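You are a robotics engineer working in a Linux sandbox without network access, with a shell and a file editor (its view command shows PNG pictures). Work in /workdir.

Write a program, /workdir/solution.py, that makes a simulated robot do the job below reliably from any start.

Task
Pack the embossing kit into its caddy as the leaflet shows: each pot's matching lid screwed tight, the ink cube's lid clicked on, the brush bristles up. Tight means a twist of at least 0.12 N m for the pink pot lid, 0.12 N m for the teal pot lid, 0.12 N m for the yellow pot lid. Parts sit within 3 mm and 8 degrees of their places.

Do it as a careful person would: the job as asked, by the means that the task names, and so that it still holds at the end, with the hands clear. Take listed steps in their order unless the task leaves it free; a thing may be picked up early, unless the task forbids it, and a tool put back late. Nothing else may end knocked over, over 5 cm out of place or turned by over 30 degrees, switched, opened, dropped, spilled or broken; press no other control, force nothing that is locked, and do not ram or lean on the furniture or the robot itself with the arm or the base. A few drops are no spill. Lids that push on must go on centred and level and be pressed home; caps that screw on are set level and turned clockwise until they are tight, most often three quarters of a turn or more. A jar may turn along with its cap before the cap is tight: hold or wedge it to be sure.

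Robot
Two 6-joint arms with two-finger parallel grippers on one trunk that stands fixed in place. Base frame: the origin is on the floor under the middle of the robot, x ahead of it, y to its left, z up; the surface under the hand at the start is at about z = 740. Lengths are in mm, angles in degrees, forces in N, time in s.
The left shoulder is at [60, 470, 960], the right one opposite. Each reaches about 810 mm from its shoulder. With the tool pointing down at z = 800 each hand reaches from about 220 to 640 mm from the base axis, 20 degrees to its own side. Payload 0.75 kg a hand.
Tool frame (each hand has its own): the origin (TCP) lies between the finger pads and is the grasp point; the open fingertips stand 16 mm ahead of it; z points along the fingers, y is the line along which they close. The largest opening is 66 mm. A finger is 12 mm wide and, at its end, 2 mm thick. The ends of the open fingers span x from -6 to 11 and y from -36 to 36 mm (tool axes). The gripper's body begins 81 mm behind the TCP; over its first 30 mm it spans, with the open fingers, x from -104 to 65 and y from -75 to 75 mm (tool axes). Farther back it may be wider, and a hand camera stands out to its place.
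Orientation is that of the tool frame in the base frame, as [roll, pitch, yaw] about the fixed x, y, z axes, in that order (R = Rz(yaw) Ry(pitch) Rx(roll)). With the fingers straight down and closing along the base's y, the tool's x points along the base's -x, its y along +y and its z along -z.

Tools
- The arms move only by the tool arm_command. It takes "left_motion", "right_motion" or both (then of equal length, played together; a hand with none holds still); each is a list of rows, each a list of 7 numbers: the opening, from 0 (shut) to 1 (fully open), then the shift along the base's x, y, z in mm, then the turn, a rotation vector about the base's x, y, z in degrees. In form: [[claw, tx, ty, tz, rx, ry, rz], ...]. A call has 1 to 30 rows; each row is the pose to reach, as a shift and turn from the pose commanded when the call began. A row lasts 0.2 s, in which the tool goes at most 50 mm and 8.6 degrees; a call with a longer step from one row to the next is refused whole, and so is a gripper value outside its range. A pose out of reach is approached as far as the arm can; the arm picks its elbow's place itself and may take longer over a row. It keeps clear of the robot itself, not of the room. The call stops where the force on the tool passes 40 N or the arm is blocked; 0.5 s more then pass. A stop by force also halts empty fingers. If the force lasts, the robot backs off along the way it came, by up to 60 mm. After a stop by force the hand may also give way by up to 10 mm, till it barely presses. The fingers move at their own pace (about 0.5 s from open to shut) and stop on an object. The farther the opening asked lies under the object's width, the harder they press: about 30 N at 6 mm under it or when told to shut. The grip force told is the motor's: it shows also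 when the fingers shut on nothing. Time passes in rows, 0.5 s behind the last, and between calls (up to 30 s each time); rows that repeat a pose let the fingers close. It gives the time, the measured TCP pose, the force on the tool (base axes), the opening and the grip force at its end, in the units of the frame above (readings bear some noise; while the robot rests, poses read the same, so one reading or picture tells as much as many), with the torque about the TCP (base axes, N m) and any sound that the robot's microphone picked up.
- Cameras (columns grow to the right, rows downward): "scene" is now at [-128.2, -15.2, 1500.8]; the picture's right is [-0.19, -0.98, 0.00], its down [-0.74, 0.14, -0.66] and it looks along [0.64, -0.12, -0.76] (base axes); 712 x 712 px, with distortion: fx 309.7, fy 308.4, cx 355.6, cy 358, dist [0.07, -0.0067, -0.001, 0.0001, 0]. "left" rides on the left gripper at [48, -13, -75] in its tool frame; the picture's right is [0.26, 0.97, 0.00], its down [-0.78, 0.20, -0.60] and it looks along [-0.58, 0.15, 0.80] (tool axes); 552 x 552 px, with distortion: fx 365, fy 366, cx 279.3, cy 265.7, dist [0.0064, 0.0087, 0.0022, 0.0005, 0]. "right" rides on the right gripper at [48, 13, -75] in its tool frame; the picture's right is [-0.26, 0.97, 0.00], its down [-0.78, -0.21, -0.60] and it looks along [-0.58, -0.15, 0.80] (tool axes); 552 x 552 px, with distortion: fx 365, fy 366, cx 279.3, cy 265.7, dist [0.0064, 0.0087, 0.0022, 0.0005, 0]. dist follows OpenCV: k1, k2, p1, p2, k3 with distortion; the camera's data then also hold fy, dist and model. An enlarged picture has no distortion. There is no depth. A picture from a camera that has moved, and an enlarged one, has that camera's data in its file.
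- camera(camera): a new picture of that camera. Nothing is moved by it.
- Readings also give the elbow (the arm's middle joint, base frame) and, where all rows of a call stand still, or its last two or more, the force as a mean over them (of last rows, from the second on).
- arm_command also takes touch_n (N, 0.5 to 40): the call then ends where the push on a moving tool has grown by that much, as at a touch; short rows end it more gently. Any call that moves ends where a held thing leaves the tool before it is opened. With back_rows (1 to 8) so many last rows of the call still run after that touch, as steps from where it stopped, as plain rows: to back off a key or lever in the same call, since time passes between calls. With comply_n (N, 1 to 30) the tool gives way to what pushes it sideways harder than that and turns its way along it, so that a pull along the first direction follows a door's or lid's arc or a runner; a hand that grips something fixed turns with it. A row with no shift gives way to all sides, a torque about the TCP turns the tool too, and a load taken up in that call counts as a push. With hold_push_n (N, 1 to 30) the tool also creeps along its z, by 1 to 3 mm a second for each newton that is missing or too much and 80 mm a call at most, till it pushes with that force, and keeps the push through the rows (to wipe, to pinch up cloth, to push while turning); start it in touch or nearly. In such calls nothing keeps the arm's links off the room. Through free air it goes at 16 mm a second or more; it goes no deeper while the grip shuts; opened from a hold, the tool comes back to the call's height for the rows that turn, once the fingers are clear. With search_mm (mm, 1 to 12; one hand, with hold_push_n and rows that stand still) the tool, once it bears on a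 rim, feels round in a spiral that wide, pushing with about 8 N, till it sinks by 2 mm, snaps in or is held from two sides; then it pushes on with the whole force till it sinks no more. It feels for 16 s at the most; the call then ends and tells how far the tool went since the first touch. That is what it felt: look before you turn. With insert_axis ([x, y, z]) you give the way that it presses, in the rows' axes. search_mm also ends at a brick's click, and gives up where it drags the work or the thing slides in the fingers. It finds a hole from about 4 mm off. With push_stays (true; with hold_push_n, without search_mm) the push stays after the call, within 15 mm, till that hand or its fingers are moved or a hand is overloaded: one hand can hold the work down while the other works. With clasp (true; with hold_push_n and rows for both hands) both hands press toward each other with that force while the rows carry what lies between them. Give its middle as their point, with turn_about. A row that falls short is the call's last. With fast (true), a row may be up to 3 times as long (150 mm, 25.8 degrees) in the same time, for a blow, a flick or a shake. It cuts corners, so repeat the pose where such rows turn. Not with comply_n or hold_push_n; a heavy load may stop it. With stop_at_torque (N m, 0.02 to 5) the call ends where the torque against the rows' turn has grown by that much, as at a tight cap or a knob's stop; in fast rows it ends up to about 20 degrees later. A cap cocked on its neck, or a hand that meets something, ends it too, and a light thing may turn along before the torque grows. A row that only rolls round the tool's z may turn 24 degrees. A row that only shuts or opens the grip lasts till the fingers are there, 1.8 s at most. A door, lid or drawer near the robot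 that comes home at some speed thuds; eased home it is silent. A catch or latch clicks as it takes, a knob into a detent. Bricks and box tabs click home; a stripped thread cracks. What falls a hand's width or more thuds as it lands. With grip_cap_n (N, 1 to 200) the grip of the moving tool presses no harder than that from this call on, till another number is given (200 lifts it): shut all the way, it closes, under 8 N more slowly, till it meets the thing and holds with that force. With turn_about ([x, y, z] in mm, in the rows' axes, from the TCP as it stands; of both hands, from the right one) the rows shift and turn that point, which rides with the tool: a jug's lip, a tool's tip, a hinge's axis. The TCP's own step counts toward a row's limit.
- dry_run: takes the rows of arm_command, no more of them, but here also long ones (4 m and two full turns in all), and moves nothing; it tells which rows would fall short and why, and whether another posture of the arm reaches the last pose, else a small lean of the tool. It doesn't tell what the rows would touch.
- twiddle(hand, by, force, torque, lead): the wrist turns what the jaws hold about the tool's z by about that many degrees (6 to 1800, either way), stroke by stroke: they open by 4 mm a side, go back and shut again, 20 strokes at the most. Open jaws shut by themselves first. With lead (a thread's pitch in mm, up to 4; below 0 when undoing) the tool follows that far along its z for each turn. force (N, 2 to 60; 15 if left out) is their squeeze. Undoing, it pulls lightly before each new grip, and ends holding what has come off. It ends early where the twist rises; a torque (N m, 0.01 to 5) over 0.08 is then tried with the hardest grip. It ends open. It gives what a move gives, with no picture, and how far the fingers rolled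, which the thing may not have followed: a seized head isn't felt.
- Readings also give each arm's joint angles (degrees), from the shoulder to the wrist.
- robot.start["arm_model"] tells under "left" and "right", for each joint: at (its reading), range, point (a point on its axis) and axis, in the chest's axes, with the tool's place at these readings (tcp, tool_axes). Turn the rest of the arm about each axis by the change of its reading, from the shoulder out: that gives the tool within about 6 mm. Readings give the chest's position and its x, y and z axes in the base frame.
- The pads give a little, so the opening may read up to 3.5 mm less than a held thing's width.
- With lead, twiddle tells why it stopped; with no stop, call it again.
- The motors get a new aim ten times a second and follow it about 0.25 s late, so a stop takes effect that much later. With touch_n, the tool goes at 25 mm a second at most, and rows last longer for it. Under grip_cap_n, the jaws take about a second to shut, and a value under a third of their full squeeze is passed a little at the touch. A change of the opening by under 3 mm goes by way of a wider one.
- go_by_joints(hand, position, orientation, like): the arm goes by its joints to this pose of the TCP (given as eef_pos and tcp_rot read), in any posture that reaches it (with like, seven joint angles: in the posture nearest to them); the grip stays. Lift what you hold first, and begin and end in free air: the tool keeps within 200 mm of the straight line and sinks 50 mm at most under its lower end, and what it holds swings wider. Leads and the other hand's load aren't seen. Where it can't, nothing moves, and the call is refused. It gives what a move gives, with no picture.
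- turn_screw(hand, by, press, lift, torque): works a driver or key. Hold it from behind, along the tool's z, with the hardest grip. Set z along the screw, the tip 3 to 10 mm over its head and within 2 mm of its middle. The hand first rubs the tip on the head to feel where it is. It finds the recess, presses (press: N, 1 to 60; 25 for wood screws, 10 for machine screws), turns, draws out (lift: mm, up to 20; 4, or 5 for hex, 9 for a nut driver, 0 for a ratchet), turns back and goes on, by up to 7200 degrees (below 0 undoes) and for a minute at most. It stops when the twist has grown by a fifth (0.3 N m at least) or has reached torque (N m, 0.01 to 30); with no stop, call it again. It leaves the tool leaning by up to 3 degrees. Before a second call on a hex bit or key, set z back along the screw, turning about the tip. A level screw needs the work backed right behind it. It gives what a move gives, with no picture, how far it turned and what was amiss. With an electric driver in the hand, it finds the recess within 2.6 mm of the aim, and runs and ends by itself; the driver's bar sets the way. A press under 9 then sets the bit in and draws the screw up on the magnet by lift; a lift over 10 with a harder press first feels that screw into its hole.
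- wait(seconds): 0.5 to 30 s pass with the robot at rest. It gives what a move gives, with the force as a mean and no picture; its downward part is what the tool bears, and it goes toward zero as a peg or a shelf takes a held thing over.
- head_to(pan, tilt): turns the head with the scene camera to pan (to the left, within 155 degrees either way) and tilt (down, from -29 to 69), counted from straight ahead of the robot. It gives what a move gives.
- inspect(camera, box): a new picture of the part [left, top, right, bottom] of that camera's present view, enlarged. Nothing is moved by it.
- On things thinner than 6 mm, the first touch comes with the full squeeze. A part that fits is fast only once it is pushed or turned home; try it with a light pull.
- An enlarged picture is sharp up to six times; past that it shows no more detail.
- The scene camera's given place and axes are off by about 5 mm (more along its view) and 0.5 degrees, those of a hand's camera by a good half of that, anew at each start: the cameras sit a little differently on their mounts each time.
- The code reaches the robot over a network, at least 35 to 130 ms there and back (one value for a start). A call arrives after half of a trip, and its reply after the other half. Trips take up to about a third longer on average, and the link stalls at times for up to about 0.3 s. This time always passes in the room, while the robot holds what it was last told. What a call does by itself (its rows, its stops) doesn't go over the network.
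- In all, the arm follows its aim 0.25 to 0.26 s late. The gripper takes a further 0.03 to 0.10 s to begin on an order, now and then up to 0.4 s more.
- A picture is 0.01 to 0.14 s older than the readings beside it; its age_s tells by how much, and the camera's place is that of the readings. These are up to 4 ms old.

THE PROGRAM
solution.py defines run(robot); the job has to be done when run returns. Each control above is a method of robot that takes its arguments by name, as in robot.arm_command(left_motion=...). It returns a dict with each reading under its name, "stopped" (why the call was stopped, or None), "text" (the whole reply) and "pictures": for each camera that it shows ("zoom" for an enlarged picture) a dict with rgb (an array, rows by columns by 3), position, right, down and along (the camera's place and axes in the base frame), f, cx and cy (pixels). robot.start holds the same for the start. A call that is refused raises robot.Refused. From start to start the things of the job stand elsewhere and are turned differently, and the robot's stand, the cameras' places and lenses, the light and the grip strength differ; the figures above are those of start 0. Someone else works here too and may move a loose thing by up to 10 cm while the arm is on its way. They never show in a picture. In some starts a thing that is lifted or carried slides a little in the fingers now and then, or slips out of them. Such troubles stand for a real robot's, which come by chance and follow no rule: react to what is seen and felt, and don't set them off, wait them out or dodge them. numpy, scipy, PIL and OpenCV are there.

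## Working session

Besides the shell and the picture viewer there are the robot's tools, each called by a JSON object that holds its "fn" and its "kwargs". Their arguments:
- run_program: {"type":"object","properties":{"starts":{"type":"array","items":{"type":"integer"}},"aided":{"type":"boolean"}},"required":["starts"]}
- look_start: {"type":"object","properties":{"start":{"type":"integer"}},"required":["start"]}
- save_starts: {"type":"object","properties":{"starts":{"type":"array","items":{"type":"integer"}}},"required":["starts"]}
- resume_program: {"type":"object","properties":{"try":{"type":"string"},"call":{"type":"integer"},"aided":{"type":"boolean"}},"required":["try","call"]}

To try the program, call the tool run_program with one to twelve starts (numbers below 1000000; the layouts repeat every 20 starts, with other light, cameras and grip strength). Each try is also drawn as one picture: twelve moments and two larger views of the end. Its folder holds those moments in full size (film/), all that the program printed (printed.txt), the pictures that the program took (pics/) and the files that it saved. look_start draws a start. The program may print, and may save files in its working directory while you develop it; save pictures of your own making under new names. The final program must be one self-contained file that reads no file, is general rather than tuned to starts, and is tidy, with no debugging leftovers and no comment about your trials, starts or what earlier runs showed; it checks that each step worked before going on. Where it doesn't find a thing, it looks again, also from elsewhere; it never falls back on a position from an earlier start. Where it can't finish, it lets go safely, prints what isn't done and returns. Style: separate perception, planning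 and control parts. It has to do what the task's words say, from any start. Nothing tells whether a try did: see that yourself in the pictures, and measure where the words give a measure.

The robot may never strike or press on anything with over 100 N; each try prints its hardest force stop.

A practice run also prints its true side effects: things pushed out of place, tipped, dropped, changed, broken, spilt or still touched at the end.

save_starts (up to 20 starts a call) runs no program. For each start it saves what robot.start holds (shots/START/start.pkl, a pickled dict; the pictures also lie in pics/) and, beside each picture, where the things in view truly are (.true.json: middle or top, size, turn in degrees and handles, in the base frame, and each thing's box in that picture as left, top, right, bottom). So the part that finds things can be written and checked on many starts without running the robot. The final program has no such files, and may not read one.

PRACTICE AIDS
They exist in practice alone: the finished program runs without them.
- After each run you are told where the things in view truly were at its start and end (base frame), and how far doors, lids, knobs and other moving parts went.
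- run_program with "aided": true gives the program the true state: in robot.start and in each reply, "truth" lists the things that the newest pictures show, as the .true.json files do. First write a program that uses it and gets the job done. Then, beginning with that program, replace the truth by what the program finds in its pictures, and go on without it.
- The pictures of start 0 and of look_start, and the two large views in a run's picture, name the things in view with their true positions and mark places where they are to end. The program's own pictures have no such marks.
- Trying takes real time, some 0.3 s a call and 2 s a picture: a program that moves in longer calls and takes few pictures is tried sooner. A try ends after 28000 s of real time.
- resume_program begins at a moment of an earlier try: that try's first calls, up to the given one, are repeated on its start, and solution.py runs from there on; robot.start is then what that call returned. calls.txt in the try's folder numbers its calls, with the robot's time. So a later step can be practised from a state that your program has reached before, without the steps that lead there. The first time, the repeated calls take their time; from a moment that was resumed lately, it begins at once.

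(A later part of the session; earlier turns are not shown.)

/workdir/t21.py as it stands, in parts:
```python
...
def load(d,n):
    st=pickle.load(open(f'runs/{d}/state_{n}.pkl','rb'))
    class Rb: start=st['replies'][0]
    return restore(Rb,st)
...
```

{"fn": "run_program", "kwargs": {"starts": [152,153,154,155,156,157,158,159,160,161,162,163], "aided": false}}

```text
start 152: the program ran to its end; ended at 1465 s after 872 calls; force stops 0; side effects: none; picture: runs/065_start152/film.png
truly, at the start (base frame, mm): kit caddy middle [487.0, -75.0, 760.0], turned -90.0 degrees; pink powder pot middle [338.0, 152.0, 773.0], turned 147.0 degrees; teal powder pot middle [439.0, 225.0, 773.0], turned -140.0 degrees; yellow powder pot middle [365.0, 0.0, 773.0], turned 59.0 degrees; mini ink cube middle [595.0, 245.0, 763.0], turned -109.0 degrees; dusting brush middle [470.0, -390.0, 803.0], turned 90.0 degrees; pink pot lid middle [475.0, -250.0, 755.0], turned -151.0 degrees; teal pot lid middle [380.0, -401.0, 755.0], turned -86.0 degrees; yellow pot lid middle [369.0, -147.0, 755.0], turned 154.0 degrees; ink cube lid middle [558.0, -241.0, 755.0], turned 124.0 degrees; embossing kit project board middle [455.0, -75.0, 744.0], turned -90.0 degrees; brush stand middle [470.0, -390.0, 760.0], turned -90.0 degrees
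truly, at the end (base frame, mm): kit caddy middle [486.0, -76.0, 760.0], turned -90.0 degrees; pink powder pot middle [517.0, -6.0, 780.0], turned 48.0 degrees; teal powder pot middle [517.0, -76.0, 780.0], turned 96.0 degrees; yellow powder pot middle [517.0, -146.0, 780.0], turned -24.0 degrees; mini ink cube middle [453.0, -39.0, 770.0], turned 0.0 degrees; dusting brush middle [453.0, -146.0, 805.0], turned -160.0 degrees; pink pot lid middle [517.0, -6.0, 801.0], turned 171.0 degrees; teal pot lid middle [517.0, -76.0, 801.0], turned 40.0 degrees; yellow pot lid middle [517.0, -146.0, 801.0], turned -2.0 degrees; ink cube lid middle [453.0, -39.0, 784.0], turned -180.0 degrees; brush stand middle [470.0, -390.0, 760.0], turned -90.0 degrees
The kit is packed.

start 153: the program ran to its end; ended at 1267 s after 686 calls; force stops 0; side effects: none; picture: runs/065_start153/film.png
truly, at the start (base frame, mm): kit caddy middle [392.0, -27.0, 760.0], turned 63.0 degrees; pink powder pot middle [340.0, 238.0, 773.0], turned 127.0 degrees; teal powder pot middle [540.0, 236.0, 773.0], turned -179.0 degrees; yellow powder pot middle [556.0, 323.0, 773.0], turned 79.0 degrees; mini ink cube middle [329.0, 176.0, 763.0], turned 87.0 degrees; dusting brush middle [455.0, -347.0, 803.0], turned 90.0 degrees; pink pot lid middle [540.0, -58.0, 755.0], turned 98.0 degrees; teal pot lid middle [599.0, -298.0, 753.0], turned 22.0 degrees; yellow pot lid middle [322.0, -259.0, 755.0], turned 35.0 degrees; ink cube lid middle [450.0, -261.0, 755.0], turned -169.0 degrees; embossing kit project board middle [438.0, -32.0, 744.0], turned -90.0 degrees; brush stand middle [455.0, -347.0, 760.0], turned -90.0 degrees
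truly, at the end (base frame, mm): kit caddy middle [390.0, -25.0, 760.0], turned 63.0 degrees; pink powder pot middle [330.0, -73.0, 780.0], turned -112.0 degrees; teal powder pot middle [362.0, -11.0, 780.0], turned 52.0 degrees; yellow powder pot middle [394.0, 52.0, 780.0], turned -52.0 degrees; mini ink cube middle [403.0, -73.0, 770.0], turned -27.0 degrees; dusting brush middle [451.0, 22.0, 805.0], turned 178.0 degrees; pink pot lid middle [330.0, -73.0, 801.0], turned -117.0 degrees; teal pot lid middle [362.0, -11.0, 801.0], turned -135.0 degrees; yellow pot lid middle [394.0, 52.0, 801.0], turned 148.0 degrees; ink cube lid middle [403.0, -73.0, 784.0], turned 152.0 degrees; brush stand middle [454.0, -346.0, 760.0], turned -90.0 degrees
Setback: the teal lid is not where it was
Setback: the hand has no room at the ink cube
Setback: the hand has no room at the ink cube
The kit is packed.

start 154: the program ran to its end; ended at 1263 s after 708 calls; force stops 0; side effects: none; picture: runs/065_start154/film.png
truly, at the start (base frame, mm): kit caddy middle [472.0, -101.0, 760.0], turned 105.0 degrees; pink powder pot middle [324.0, 34.0, 773.0], turned -31.0 degrees; teal powder pot middle [509.0, 182.0, 773.0], turned 146.0 degrees; yellow powder pot middle [370.0, 306.0, 773.0], turned 113.0 degrees; mini ink cube middle [355.0, 188.0, 763.0], turned 106.0 degrees; dusting brush middle [470.0, -340.0, 803.0], turned 90.0 degrees; pink pot lid middle [324.0, -46.0, 755.0], turned -161.0 degrees; teal pot lid middle [520.0, -269.0, 755.0], turned -40.0 degrees; yellow pot lid middle [577.0, -369.0, 755.0], turned -21.0 degrees; ink cube lid middle [357.0, -348.0, 755.0], turned 170.0 degrees; brush stand middle [470.0, -340.0, 760.0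], turned -90.0 degrees; embossing kit project board middle [455.0, -25.0, 744.0], turned -90.0 degrees
truly, at the end (base frame, mm): kit caddy middle [463.0, -104.0, 760.0], turned 105.0 degrees; pink powder pot middle [451.0, -180.0, 780.0], turned 171.0 degrees; teal powder pot middle [433.0, -113.0, 780.0], turned -100.0 degrees; yellow powder pot middle [415.0, -45.0, 780.0], turned 128.0 degrees; mini ink cube middle [504.0, -130.0, 770.0], turned 105.0 degrees; dusting brush middle [477.0, -28.0, 805.0], turned 177.0 degrees; pink pot lid middle [451.0, -180.0, 801.0], turned -55.0 degrees; teal pot lid middle [433.0, -113.0, 801.0], turned 117.0 degrees; yellow pot lid middle [415.0, -45.0, 801.0], turned 131.0 degrees; ink cube lid middle [504.0, -130.0, 784.0], turned 104.0 degrees; brush stand middle [470.0, -340.0, 760.0], turned -90.0 degrees
The kit is packed.

start 155: the program ran to its end; ended at 1240 s after 695 calls; force stops 0; side effects: none; picture: runs/065_start155/film.png
truly, at the start (base frame, mm): kit caddy middle [437.0, -100.0, 760.0], turned -89.0 degrees; pink powder pot middle [282.0, -87.0, 773.0], turned -56.0 degrees; teal powder pot middle [293.0, 80.0, 773.0], turned -170.0 degrees; yellow powder pot middle [464.0, 56.0, 773.0], turned 111.0 degrees; mini ink cube middle [442.0, 278.0, 759.0], turned -87.0 degrees; dusting brush middle [426.0, -415.0, 803.0], turned 91.0 degrees; pink pot lid middle [466.0, -329.0, 755.0], turned 54.0 degrees; teal pot lid middle [304.0, -326.0, 755.0], turned 146.0 degrees; yellow pot lid middle [310.0, -154.0, 755.0], turned 180.0 degrees; ink cube lid middle [316.0, -224.0, 755.0], turned 18.0 degrees; embossing kit project board middle [405.0, -101.0, 744.0], turned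 -89.0 degrees; brush stand middle [426.0, -415.0, 760.0], turned -89.0 degrees
truly, at the end (base frame, mm): kit caddy middle [437.0, -95.0, 760.0], turned -88.0 degrees; pink powder pot middle [466.0, -25.0, 780.0], turned 163.0 degrees; teal powder pot middle [468.0, -95.0, 780.0], turned 79.0 degrees; yellow powder pot middle [470.0, -165.0, 780.0], turned 76.0 degrees; mini ink cube middle [402.0, -60.0, 770.0], turned 92.0 degrees; dusting brush middle [406.0, -166.0, 805.0], turned 93.0 degrees; pink pot lid middle [466.0, -25.0, 801.0], turned -23.0 degrees; teal pot lid middle [468.0, -95.0, 801.0], turned 76.0 degrees; yellow pot lid middle [470.0, -165.0, 801.0], turned 5.0 degrees; ink cube lid middle [402.0, -60.0, 784.0], turned 93.0 degrees; brush stand middle [425.0, -416.0, 760.0], turned -89.0 degrees
The kit is packed.

start 156: the program ran to its end; ended at 1243 s after 747 calls; force stops 0; side effects: none; picture: runs/065_start156/film.png
truly, at the start (base frame, mm): kit caddy middle [469.0, -200.0, 760.0], turned 178.0 degrees; pink powder pot middle [566.0, 169.0, 773.0], turned 120.0 degrees; teal powder pot middle [306.0, -287.0, 773.0], turned 10.0 degrees; yellow powder pot middle [445.0, -6.0, 773.0], turned 88.0 degrees; mini ink cube middle [304.0, 20.0, 763.0], turned 81.0 degrees; dusting brush middle [444.0, -458.0, 803.0], turned 88.0 degrees; pink pot lid middle [535.0, -8.0, 755.0], turned -165.0 degrees; teal pot lid middle [341.0, -564.0, 746.0], turned -123.0 degrees; yellow pot lid middle [370.0, -377.0, 755.0], turned -150.0 degrees; ink cube lid middle [510.0, -365.0, 755.0], turned 27.0 degrees; embossing kit project board middle [438.0, -143.0, 744.0], turned -92.0 degrees; brush stand middle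 [444.0, -458.0, 760.0], turned -92.0 degrees
truly, at the end (base frame, mm): kit caddy middle [470.0, -195.0, 760.0], turned 178.0 degrees; pink powder pot middle [539.0, -228.0, 780.0], turned -30.0 degrees; teal powder pot middle [469.0, -226.0, 780.0], turned -112.0 degrees; yellow powder pot middle [399.0, -224.0, 780.0], turned 64.0 degrees; mini ink cube middle [507.0, -164.0, 770.0], turned -2.0 degrees; dusting brush middle [401.0, -160.0, 805.0], turned 101.0 degrees; pink pot lid middle [539.0, -228.0, 801.0], turned 44.0 degrees; teal pot lid middle [469.0, -226.0, 801.0], turned 75.0 degrees; yellow pot lid middle [399.0, -224.0, 801.0], turned 62.0 degrees; ink cube lid middle [507.0, -164.0, 784.0], turned -2.0 degrees; brush stand middle [443.0, -458.0, 760.0], turned -92.0 degrees
The kit is packed.

start 157: the program ran to its end; ended at 1534 s after 919 calls; force stops 0; side effects: none; picture: runs/065_start157/film.png
truly, at the start (base frame, mm): kit caddy middle [532.0, -28.0, 760.0], turned 91.0 degrees; pink powder pot middle [573.0, 191.0, 773.0], turned -91.0 degrees; teal powder pot middle [427.0, 60.0, 773.0], turned -79.0 degrees; yellow powder pot middle [398.0, -63.0, 773.0], turned 82.0 degrees; mini ink cube middle [430.0, 258.0, 763.0], turned 147.0 degrees; dusting brush middle [457.0, -334.0, 803.0], turned 88.0 degrees; pink pot lid middle [316.0, -222.0, 755.0], turned -45.0 degrees; teal pot lid middle [545.0, -347.0, 755.0], turned 74.0 degrees; yellow pot lid middle [521.0, -198.0, 755.0], turned -84.0 degrees; ink cube lid middle [404.0, -160.0, 755.0], turned -54.0 degrees; brush stand middle [457.0, -334.0, 760.0], turned -92.0 degrees; embossing kit project board middle [451.0, -19.0, 744.0], turned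 -92.0 degrees
truly, at the end (base frame, mm): kit caddy middle [533.0, -26.0, 760.0], turned 90.0 degrees; pink powder pot middle [503.0, -96.0, 780.0], turned 176.0 degrees; teal powder pot middle [502.0, -26.0, 780.0], turned -139.0 degrees; yellow powder pot middle [502.0, 44.0, 780.0], turned -24.0 degrees; mini ink cube middle [566.0, -62.0, 770.0], turned 0.0 degrees; dusting brush middle [566.0, 44.0, 805.0], turned 5.0 degrees; pink pot lid middle [503.0, -96.0, 801.0], turned -128.0 degrees; teal pot lid middle [502.0, -26.0, 801.0], turned -140.0 degrees; yellow pot lid middle [502.0, 44.0, 801.0], turned 7.0 degrees; ink cube lid middle [566.0, -62.0, 784.0], turned 0.0 degrees; brush stand middle [455.0, -336.0, 760.0], turned -91.0 degrees
Setback: the hand has no room at the ink cube
The kit is packed.

start 158: the program ran to its end; ended at 1290 s after 735 calls; force stops 0; side effects: none; picture: runs/065_start158/film.png
truly, at the start (base frame, mm): kit caddy middle [388.0, -50.0, 760.0], turned 0.0 degrees; pink powder pot middle [356.0, 166.0, 773.0], turned 2.0 degrees; teal powder pot middle [518.0, 116.0, 773.0], turned -134.0 degrees; yellow powder pot middle [544.0, 230.0, 773.0], turned -163.0 degrees; mini ink cube middle [370.0, 245.0, 763.0], turned -83.0 degrees; dusting brush middle [475.0, -333.0, 803.0], turned 91.0 degrees; pink pot lid middle [335.0, -302.0, 755.0], turned -172.0 degrees; teal pot lid middle [576.0, 10.0, 755.0], turned -44.0 degrees; yellow pot lid middle [399.0, -382.0, 755.0], turned 130.0 degrees; ink cube lid middle [331.0, -171.0, 755.0], turned 69.0 degrees; brush stand middle [475.0, -333.0, 760.0], turned -89.0 degrees; embossing kit project board middle [456.0, -19.0, 744.0], turned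 -89.0 degrees; teal t-shirt middle [659.0, -528.0, 776.0], its own corners (two of the hem, then the upper outer ends) [[655.0, -449.0, 745.0], [663.0, -521.0, 745.0], [561.0, -577.0, 745.0], [736.0, -473.0, 745.0]], the middle of its top edge [636.0, -612.0, 749.0], 20% lying open; shirt basket middle [650.0, -525.0, 765.0], turned -180.0 degrees; embossing kit leaflet middle [752.0, -52.0, 873.0], turned -94.0 degrees
truly, at the end (base frame, mm): kit caddy middle [385.0, -47.0, 760.0], turned 0.0 degrees; pink powder pot middle [315.0, -15.0, 780.0], turned -158.0 degrees; teal powder pot middle [385.0, -15.0, 780.0], turned 101.0 degrees; yellow powder pot middle [455.0, -17.0, 780.0], turned 120.0 degrees; mini ink cube middle [348.0, -80.0, 770.0], turned 0.0 degrees; dusting brush middle [455.0, -80.0, 805.0], turned 149.0 degrees; pink pot lid middle [315.0, -15.0, 801.0], turned -16.0 degrees; teal pot lid middle [385.0, -15.0, 801.0], turned 73.0 degrees; yellow pot lid middle [455.0, -17.0, 801.0], turned 124.0 degrees; ink cube lid middle [348.0, -80.0, 784.0], turned 89.0 degrees; brush stand middle [475.0, -334.0, 760.0], turned -89.0 degrees
The kit is packed.

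start 159: the program ran to its end; ended at 1652 s after 1028 calls; force stops 0; side effects: none; picture: runs/065_start159/film.png
truly, at the start (base frame, mm): kit caddy middle [527.0, -69.0, 760.0], turned -87.0 degrees; pink powder pot middle [410.0, -51.0, 773.0], turned 33.0 degrees; teal powder pot middle [435.0, 172.0, 773.0], turned -91.0 degrees; yellow powder pot middle [589.0, 119.0, 773.0], turned 114.0 degrees; mini ink cube middle [374.0, 40.0, 763.0], turned -114.0 degrees; dusting brush middle [526.0, -384.0, 803.0], turned 93.0 degrees; pink pot lid middle [389.0, -258.0, 755.0], turned 42.0 degrees; teal pot lid middle [590.0, -242.0, 755.0], turned -175.0 degrees; yellow pot lid middle [655.0, -330.0, 755.0], turned -104.0 degrees; ink cube lid middle [460.0, -249.0, 755.0], turned 102.0 degrees; embossing kit project board middle [495.0, -70.0, 744.0], turned -87.0 degrees; brush stand middle [526.0, -384.0, 760.0], turned -87.0 degrees
truly, at the end (base frame, mm): kit caddy middle [526.0, -64.0, 760.0], turned -87.0 degrees; pink powder pot middle [552.0, 7.0, 780.0], turned -33.0 degrees; teal powder pot middle [557.0, -63.0, 780.0], turned -130.0 degrees; yellow powder pot middle [561.0, -133.0, 780.0], turned 18.0 degrees; mini ink cube middle [490.0, -31.0, 770.0], turned -177.0 degrees; dusting brush middle [497.0, -137.0, 805.0], turned 151.0 degrees; pink pot lid middle [552.0, 7.0, 801.0], turned 20.0 degrees; teal pot lid middle [557.0, -63.0, 801.0], turned 15.0 degrees; yellow pot lid middle [561.0, -133.0, 801.0], turned 80.0 degrees; ink cube lid middle [490.0, -31.0, 784.0], turned 3.0 degrees; brush stand middle [524.0, -385.0, 760.0], turned -87.0 degrees
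The kit is packed.

start 160: the program ran to its end; ended at 1198 s after 670 calls; force stops 0; side effects: none; picture: runs/065_start160/film.png
truly, at the start (base frame, mm): kit caddy middle [472.0, -134.0, 760.0], turned 99.0 degrees; pink powder pot middle [307.0, 110.0, 773.0], turned -56.0 degrees; teal powder pot middle [303.0, -217.0, 773.0], turned -38.0 degrees; yellow powder pot middle [448.0, 270.0, 760.0], turned 178.0 degrees; mini ink cube middle [299.0, -58.0, 763.0], turned -96.0 degrees; dusting brush middle [419.0, -449.0, 803.0], turned 90.0 degrees; pink pot lid middle [359.0, -332.0, 755.0], turned 106.0 degrees; teal pot lid middle [488.0, -438.0, 755.0], turned 179.0 degrees; yellow pot lid middle [495.0, 22.0, 755.0], turned -12.0 degrees; ink cube lid middle [341.0, -436.0, 755.0], turned 53.0 degrees; embossing kit project board middle [404.0, -134.0, 744.0], turned -90.0 degrees; brush stand middle [419.0, -449.0, 760.0], turned -90.0 degrees; embossing kit leaflet middle [704.0, -85.0, 873.0], turned -85.0 degrees
truly, at the end (base frame, mm): kit caddy middle [469.0, -136.0, 760.0], turned 99.0 degrees; pink powder pot middle [449.0, -210.0, 780.0], turned 108.0 degrees; teal powder pot middle [438.0, -142.0, 780.0], turned -137.0 degrees; yellow powder pot middle [427.0, -72.0, 780.0], turned 173.0 degrees; mini ink cube middle [507.0, -166.0, 770.0], turned -171.0 degrees; dusting brush middle [490.0, -61.0, 805.0], turned 35.0 degrees; pink pot lid middle [449.0, -210.0, 801.0], turned -81.0 degrees; teal pot lid middle [438.0, -142.0, 801.0], turned 52.0 degrees; yellow pot lid middle [427.0, -72.0, 801.0], turned -180.0 degrees; ink cube lid middle [507.0, -166.0, 784.0], turned -170.0 degrees; brush stand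 middle [417.0, -450.0, 760.0], turned -90.0 degrees
The kit is packed.

start 161: the program ran to its end; ended at 1257 s after 720 calls; force stops 0; side effects: none; picture: runs/065_start161/film.png
truly, at the start (base frame, mm): kit caddy middle [459.0, 54.0, 760.0], turned 4.0 degrees; pink powder pot middle [584.0, 243.0, 773.0], turned -89.0 degrees; teal powder pot middle [371.0, 289.0, 773.0], turned -95.0 degrees; yellow powder pot middle [512.0, 383.0, 760.0], turned 1.0 degrees; mini ink cube middle [398.0, 224.0, 763.0], turned 40.0 degrees; dusting brush middle [470.0, -340.0, 803.0], turned 90.0 degrees; pink pot lid middle [472.0, -91.0, 755.0], turned 0.0 degrees; teal pot lid middle [366.0, -206.0, 755.0], turned 89.0 degrees; yellow pot lid middle [501.0, -241.0, 755.0], turned 62.0 degrees; ink cube lid middle [534.0, -328.0, 755.0], turned 155.0 degrees; embossing kit project board middle [455.0, -25.0, 744.0], turned -90.0 degrees; brush stand middle [470.0, -340.0, 760.0], turned -90.0 degrees
truly, at the end (base frame, mm): kit caddy middle [464.0, 56.0, 760.0], turned 4.0 degrees; pink powder pot middle [392.0, 83.0, 780.0], turned 174.0 degrees; teal powder pot middle [462.0, 88.0, 780.0], turned 168.0 degrees; yellow powder pot middle [532.0, 92.0, 780.0], turned 87.0 degrees; mini ink cube middle [430.0, 22.0, 770.0], turned 3.0 degrees; dusting brush middle [536.0, 28.0, 805.0], turned 172.0 degrees; pink pot lid middle [392.0, 83.0, 801.0], turned 169.0 degrees; teal pot lid middle [462.0, 88.0, 801.0], turned 12.0 degrees; yellow pot lid middle [532.0, 92.0, 801.0], turned -58.0 degrees; ink cube lid middle [430.0, 22.0, 784.0], turned 94.0 degrees; brush stand middle [469.0, -341.0, 760.0], turned -90.0 degrees
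The kit is packed.

start 162: the program ran to its end; ended at 1223 s after 690 calls; force stops 0; side effects: none; picture: runs/065_start162/film.png
truly, at the start (base frame, mm): kit caddy middle [483.0, -167.0, 760.0], turned 81.0 degrees; pink powder pot middle [276.0, -46.0, 773.0], turned -147.0 degrees; teal powder pot middle [457.0, 7.0, 773.0], turned -83.0 degrees; yellow powder pot middle [532.0, 113.0, 773.0], turned -118.0 degrees; mini ink cube middle [422.0, 119.0, 763.0], turned -54.0 degrees; dusting brush middle [420.0, -490.0, 803.0], turned 90.0 degrees; pink pot lid middle [503.0, -464.0, 755.0], turned -14.0 degrees; teal pot lid middle [310.0, -156.0, 755.0], turned -25.0 degrees; yellow pot lid middle [299.0, -291.0, 755.0], turned -78.0 degrees; ink cube lid middle [288.0, -471.0, 755.0], turned 103.0 degrees; embossing kit project board middle [405.0, -175.0, 744.0], turned -90.0 degrees; brush stand middle [420.0, -490.0, 760.0], turned -90.0 degrees; embossing kit leaflet middle [711.0, -164.0, 873.0], turned -82.0 degrees
truly, at the end (base frame, mm): kit caddy middle [480.0, -168.0, 760.0], turned 81.0 degrees; pink powder pot middle [438.0, -233.0, 780.0], turned 104.0 degrees; teal powder pot middle [449.0, -164.0, 780.0], turned 108.0 degrees; yellow powder pot middle [459.0, -95.0, 780.0], turned 165.0 degrees; mini ink cube middle [506.0, -208.0, 770.0], turned -99.0 degrees; dusting brush middle [523.0, -104.0, 805.0], turned -154.0 degrees; pink pot lid middle [438.0, -233.0, 801.0], turned -174.0 degrees; teal pot lid middle [449.0, -164.0, 801.0], turned 134.0 degrees; yellow pot lid middle [459.0, -95.0, 801.0], turned 12.0 degrees; ink cube lid middle [506.0, -208.0, 784.0], turned 82.0 degrees; brush stand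 middle [419.0, -490.0, 760.0], turned -90.0 degrees; embossing kit project board middle [405.0, -175.0, 744.0], turned -90.0 degrees
Setback: the ink cube is not where it was
The kit is packed.

start 163: the program ran to its end; ended at 1231 s after 681 calls; force stops 0; side effects: none; picture: runs/065_start163/film.png
truly, at the start (base frame, mm): kit caddy middle [463.0, 40.0, 760.0], turned 92.0 degrees; pink powder pot middle [420.0, 282.0, 773.0], turned 116.0 degrees; teal powder pot middle [613.0, 257.0, 768.0], turned 171.0 degrees; yellow powder pot middle [525.0, 392.0, 764.0], turned 125.0 degrees; mini ink cube middle [328.0, 83.0, 763.0], turned -83.0 degrees; dusting brush middle [472.0, -319.0, 803.0], turned 91.0 degrees; pink pot lid middle [581.0, -110.0, 755.0], turned 73.0 degrees; teal pot lid middle [423.0, -413.0, 746.0], turned 50.0 degrees; yellow pot lid middle [360.0, -260.0, 755.0], turned 91.0 degrees; ink cube lid middle [581.0, -223.0, 755.0], turned -106.0 degrees; embossing kit project board middle [451.0, -4.0, 744.0], turned -89.0 degrees; brush stand middle [472.0, -319.0, 760.0], turned -89.0 degrees
truly, at the end (base frame, mm): kit caddy middle [460.0, 42.0, 760.0], turned 91.0 degrees; pink powder pot middle [430.0, -29.0, 780.0], turned -94.0 degrees; teal powder pot middle [429.0, 41.0, 780.0], turned 57.0 degrees; yellow powder pot middle [427.0, 111.0, 780.0], turned -13.0 degrees; mini ink cube middle [493.0, 8.0, 770.0], turned -179.0 degrees; dusting brush middle [492.0, 113.0, 805.0], turned 61.0 degrees; pink pot lid middle [430.0, -29.0, 801.0], turned -104.0 degrees; teal pot lid middle [429.0, 41.0, 801.0], turned 139.0 degrees; yellow pot lid middle [427.0, 111.0, 801.0], turned 30.0 degrees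; ink cube lid middle [493.0, 8.0, 784.0], turned -178.0 degrees; brush stand middle [471.0, -319.0, 760.0], turned -89.0 degrees
The kit is packed.
```

```bash
cd /workdir; cat rel.py; ls runs/065_start152 runs/065_start152/film | head -40; python rel.py 065
```

```text
"""rel.py try... : per lid: total thread angle at the end, strokes, setbacks; per try caddy drift"""
import sys,re,glob
for a in sys.argv[1:]:
  for f in sorted(glob.glob(f'runs/{a}*/log.txt')):
    print('==',f.split('/')[1]); cur=None; D={}; mode=None
    for l in open(f):
        m=re.search(r'\] +(pick|run_down|tighten|click_on) \w+ (?:Hold\()?(\w+ \w+)',l)
        if m: mode,cur=m[1],m[2]
        if m and mode in('run_down','tighten'): D.setdefault(cur,[]).append(re.search(r'Stroke\((.*)\)',l)[1].replace('pitch ','p').replace('angle ','a'))
        m=re.search(r'rel ([\d.]+) turned',l)
        if m and cur and 'cube' not in cur:
            if mode=='pick': D[cur]=[float(m[1])]
            else: D[cur].append(float(m[1]))
        if '!!' in l or 'Trace' in l or '>>' in l and 'snap' not in l: print('  ',re.sub(' +',' ',l.strip())[:170])
    for k,v in D.items():
        t=0; r0=v[0]; o=[]
        for r in v[1:]:
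            if isinstance(r,str): o.append(f'[{r}]')
            elif not isinstance(r0,str): t+=(r-r0+20)%360-20; r0=r; o.append(f'{t:.0f}')
        print('  ',k,*o)
runs/065_start152:
calls.txt
film
film.png
pics
printed.txt
solution.py

runs/065_start152/film:
00_0s.png
01_55s.png
02_97s.png
03_161s.png
04_230s.png
05_328s.png
06_516s.png
07_710s.png
08_926s.png
09_1089s.png
10_1276s.png
11_1465s.png
```

View /workdir/runs/065_start160/film.png

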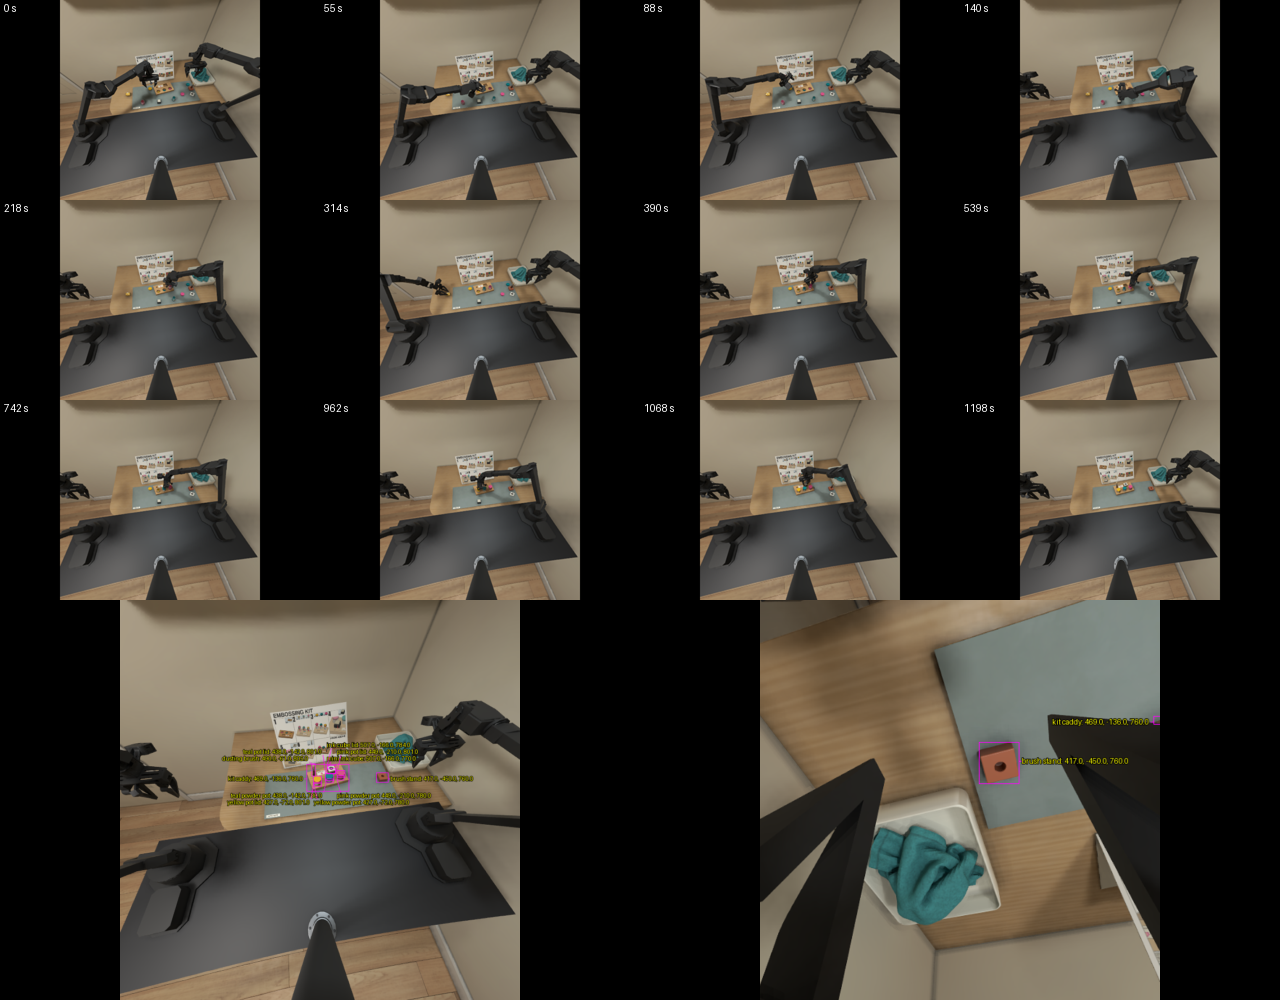

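```bash
cd /workdir; cat > /tmp/m.py <<'EOF'
import numpy as np
D={152:[(486,-76,-90),(517,-6),(517,-76),(517,-146),(453,-39,0),(453,-146)],
153:[(390,-25,63),(330,-73),(362,-11),(394,52),(403,-73,-27),(451,22)],
154:[(463,-104,105),(451,-180),(433,-113),(415,-45),(504,-130,105),(477,-28)],
155:[(437,-95,-88),(466,-25),(468,-95),(470,-165),(402,-60,92),(406,-166)],
156:[(470,-195,178),(539,-228),(469,-226),(399,-224),(507,-164,-2),(401,-160)],
157:[(533,-26,90),(503,-96),(502,-26),(502,44),(566,-62,0),(566,44)],
158:[(385,-47,0),(315,-15),(385,-15),(455,-17),(348,-80,0),(455,-80)],
159:[(526,-64,-87),(552,7),(557,-63),(561,-133),(490,-31,-177),(497,-137)],
160:[(469,-136,99),(449,-210),(438,-142),(427,-72),(507,-166,-171),(490,-61)],
161:[(464,56,4),(392,83),(462,88),(532,92),(430,22,3),(536,28)],
162:[(480,-168,81),(438,-233),(449,-164),(459,-95),(506,-208,-99),(523,-104)],
163:[(460,42,91),(430,-29),(429,41),(427,111),(493,8,-179),(492,113)]}
P=np.array([(-70,31),(0,31),(70,31),(-36,-33),(70,-33)])
for s,v in D.items():
    a=np.radians(v[0][2]); R=np.array([[np.cos(a),np.sin(a)],[-np.sin(a),np.cos(a)]])
    e=[np.linalg.norm(R@(np.array(p[:2])-v[0][:2])-q) for p,q in zip(v[1:],P)]
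    print(s,np.round(e,1),'cube yaw',(v[4][2]-v[0][2]+45)%90-45, (v[4][2]-v[0][2])%360)
EOF
python /tmp/m.py; for s in $(seq 152 163); do ls runs/065_start$s/pics/*.png | tail -4 | tr '\n' ' '; echo; done; tail -5 runs/065_start160/calls.txt | cut -c1-200; grep -c -i -E "snap|click" runs/065_start*/calls.txt; grep -i -E "thud|crack" runs/065_start*/calls.txt | head
```

```text
152 [0. 0. 0. 1. 0.] cube yaw 0 90
153 [0.7 0.4 0.6 0.9 0.4] cube yaw 0 270
154 [0.4 1.  0.6 0.3 0.3] cube yaw 0 0
155 [1.1 1.1 1.2 0.8 0.5] cube yaw 0 180
156 [0.4 0.1 0.5 0.7 0.5] cube yaw 0 180
157 [1. 0. 0. 0. 0.] cube yaw 0 270
158 [1. 1. 1. 1. 0.] cube yaw 0 0
159 [1.4 0.6 0.8 1.7 1.4] cube yaw 0 270
160 [0.3 1.2 0.5 0.5 1. ] cube yaw 0 90
161 [1.  1.1 0.4 1.5 0.1] cube yaw -1 359
162 [0.8 0.9 1.7 1.2 0.5] cube yaw 0 180
163 [0.5 0.5 0.9 1.5 0.5] cube yaw 0 90
runs/065_start152/pics/910_right.png runs/065_start152/pics/927_zoom.png runs/065_start152/pics/928_zoom.png runs/065_start152/pics/929_zoom.png 
runs/065_start153/pics/720_right.png runs/065_start153/pics/738_zoom.png runs/065_start153/pics/739_zoom.png runs/065_start153/pics/740_zoom.png 
runs/065_start154/pics/743_right.png runs/065_start154/pics/760_zoom.png runs/065_start154/pics/761_zoom.png runs/065_start154/pics/762_zoom.png 
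runs/065_start155/pics/727_right.png runs/065_start155/pics/747_zoom.png runs/065_start155/pics/748_zoom.png runs/065_start155/pics/749_zoom.png 
runs/065_start156/pics/779_right.png runs/065_start156/pics/799_zoom.png runs/065_start156/pics/800_zoom.png runs/065_start156/pics/801_zoom.png 
runs/065_start157/pics/959_right.png runs/065_start157/pics/975_zoom.png runs/065_start157/pics/976_zoom.png runs/065_start157/pics/977_zoom.png 
runs/065_start158/pics/773_right.png runs/065_start158/pics/788_zoom.png runs/065_start158/pics/789_zoom.png runs/065_start158/pics/790_zoom.png 
runs/065_start159/pics/995_zoom.png runs/065_start159/pics/996_zoom.png runs/065_start159/pics/997_zoom.png runs/065_start159/pics/999_right.png 
runs/065_start160/pics/703_right.png runs/065_start160/pics/721_zoom.png runs/065_start160/pics/722_zoom.png runs/065_start160/pics/723_zoom.png 
runs/065_start161/pics/752_right.png runs/065_start161/pics/771_zoom.png runs/065_start161/pics/772_zoom.png runs/065_start161/pics/773_zoom.png 
runs/065_start162/pics/725_right.png runs/065_start162/pics/742_zoom.png runs/065_start162/pics/743_zoom.png runs/065_start162/pics/744_zoom.png 
runs/065_start163/pics/718_right.png runs/065_start163/pics/735_zoom.png runs/065_start163/pics/736_zoom.png runs/065_start163/pics/737_zoom.png 
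666 1191.2 s arm_command
667 1197.8 s arm_command
668 1198.0 s inspect
669 1198.1 s inspect
670 1198.2 s inspect
runs/065_start152/calls.txt:0
runs/065_start153/calls.txt:0
runs/065_start154/calls.txt:0
runs/065_start155/calls.txt:0
runs/065_start156/calls.txt:0
runs/065_start157/calls.txt:0
runs/065_start158/calls.txt:0
runs/065_start159/calls.txt:0
runs/065_start160/calls.txt:0
runs/065_start161/calls.txt:0
runs/065_start162/calls.txt:0
runs/065_start163/calls.txt:0
```

```bash
cd /workdir && cat > /tmp/z.py <<'EOF'
import numpy as np, cv2, glob, json
C={152:(486,-76),153:(390,-25),154:(463,-104),155:(437,-95),156:(470,-195),157:(533,-26),158:(385,-47),159:(526,-64),160:(469,-136),161:(464,56),162:(480,-168),163:(460,42)}
ims=[]
for s,c in C.items():
    fs=sorted(glob.glob(f'runs/065_start{s}/pics/*_zoom.png'),key=lambda f:int(f.split('/')[-1].split('_')[0]))[-3:]
    best=None
    for f in fs:
        j=json.load(open(f[:-4]+'.json'))
        if s==152 and f==fs[0]: print(j)
        p=np.array([*c,790])-j['position']; z=p@j['along']; u=j['cx']+j['f']*(p@j['right'])/z; v=j['cy']+j['f']*(p@j['down'])/z
        d=max(abs(u-356),abs(v-356))
        if best is None or d<best[0]: best=(d,f,u,v,j['f']/z)
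    d,f,u,v,k=best; im=cv2.imread(f); r=int(150*k)
    im=cv2.getRectSubPix(im,(2*r,2*r),(u,v)); im=cv2.resize(im,(400,400),interpolation=cv2.INTER_AREA); cv2.putText(im,str(s),(5,25),0,.8,(255,255,255),2); ims.append(im)
cv2.imwrite('v/o.png',np.vstack([np.hstack(ims[i:i+4]) for i in range(0,12,4)]))
EOF
python /tmp/z.py
```

```text
{'position': [-144.7, -10.2, 1481.6], 'right': [-0.1617, -0.9868, 0.0], 'down': [-0.8886, 0.1456, -0.435], 'along': [0.4292, -0.0703, -0.9004], 'f': 1370.8, 'cx': -99.9, 'cy': 788.8, 'age_s': 0.126}
```

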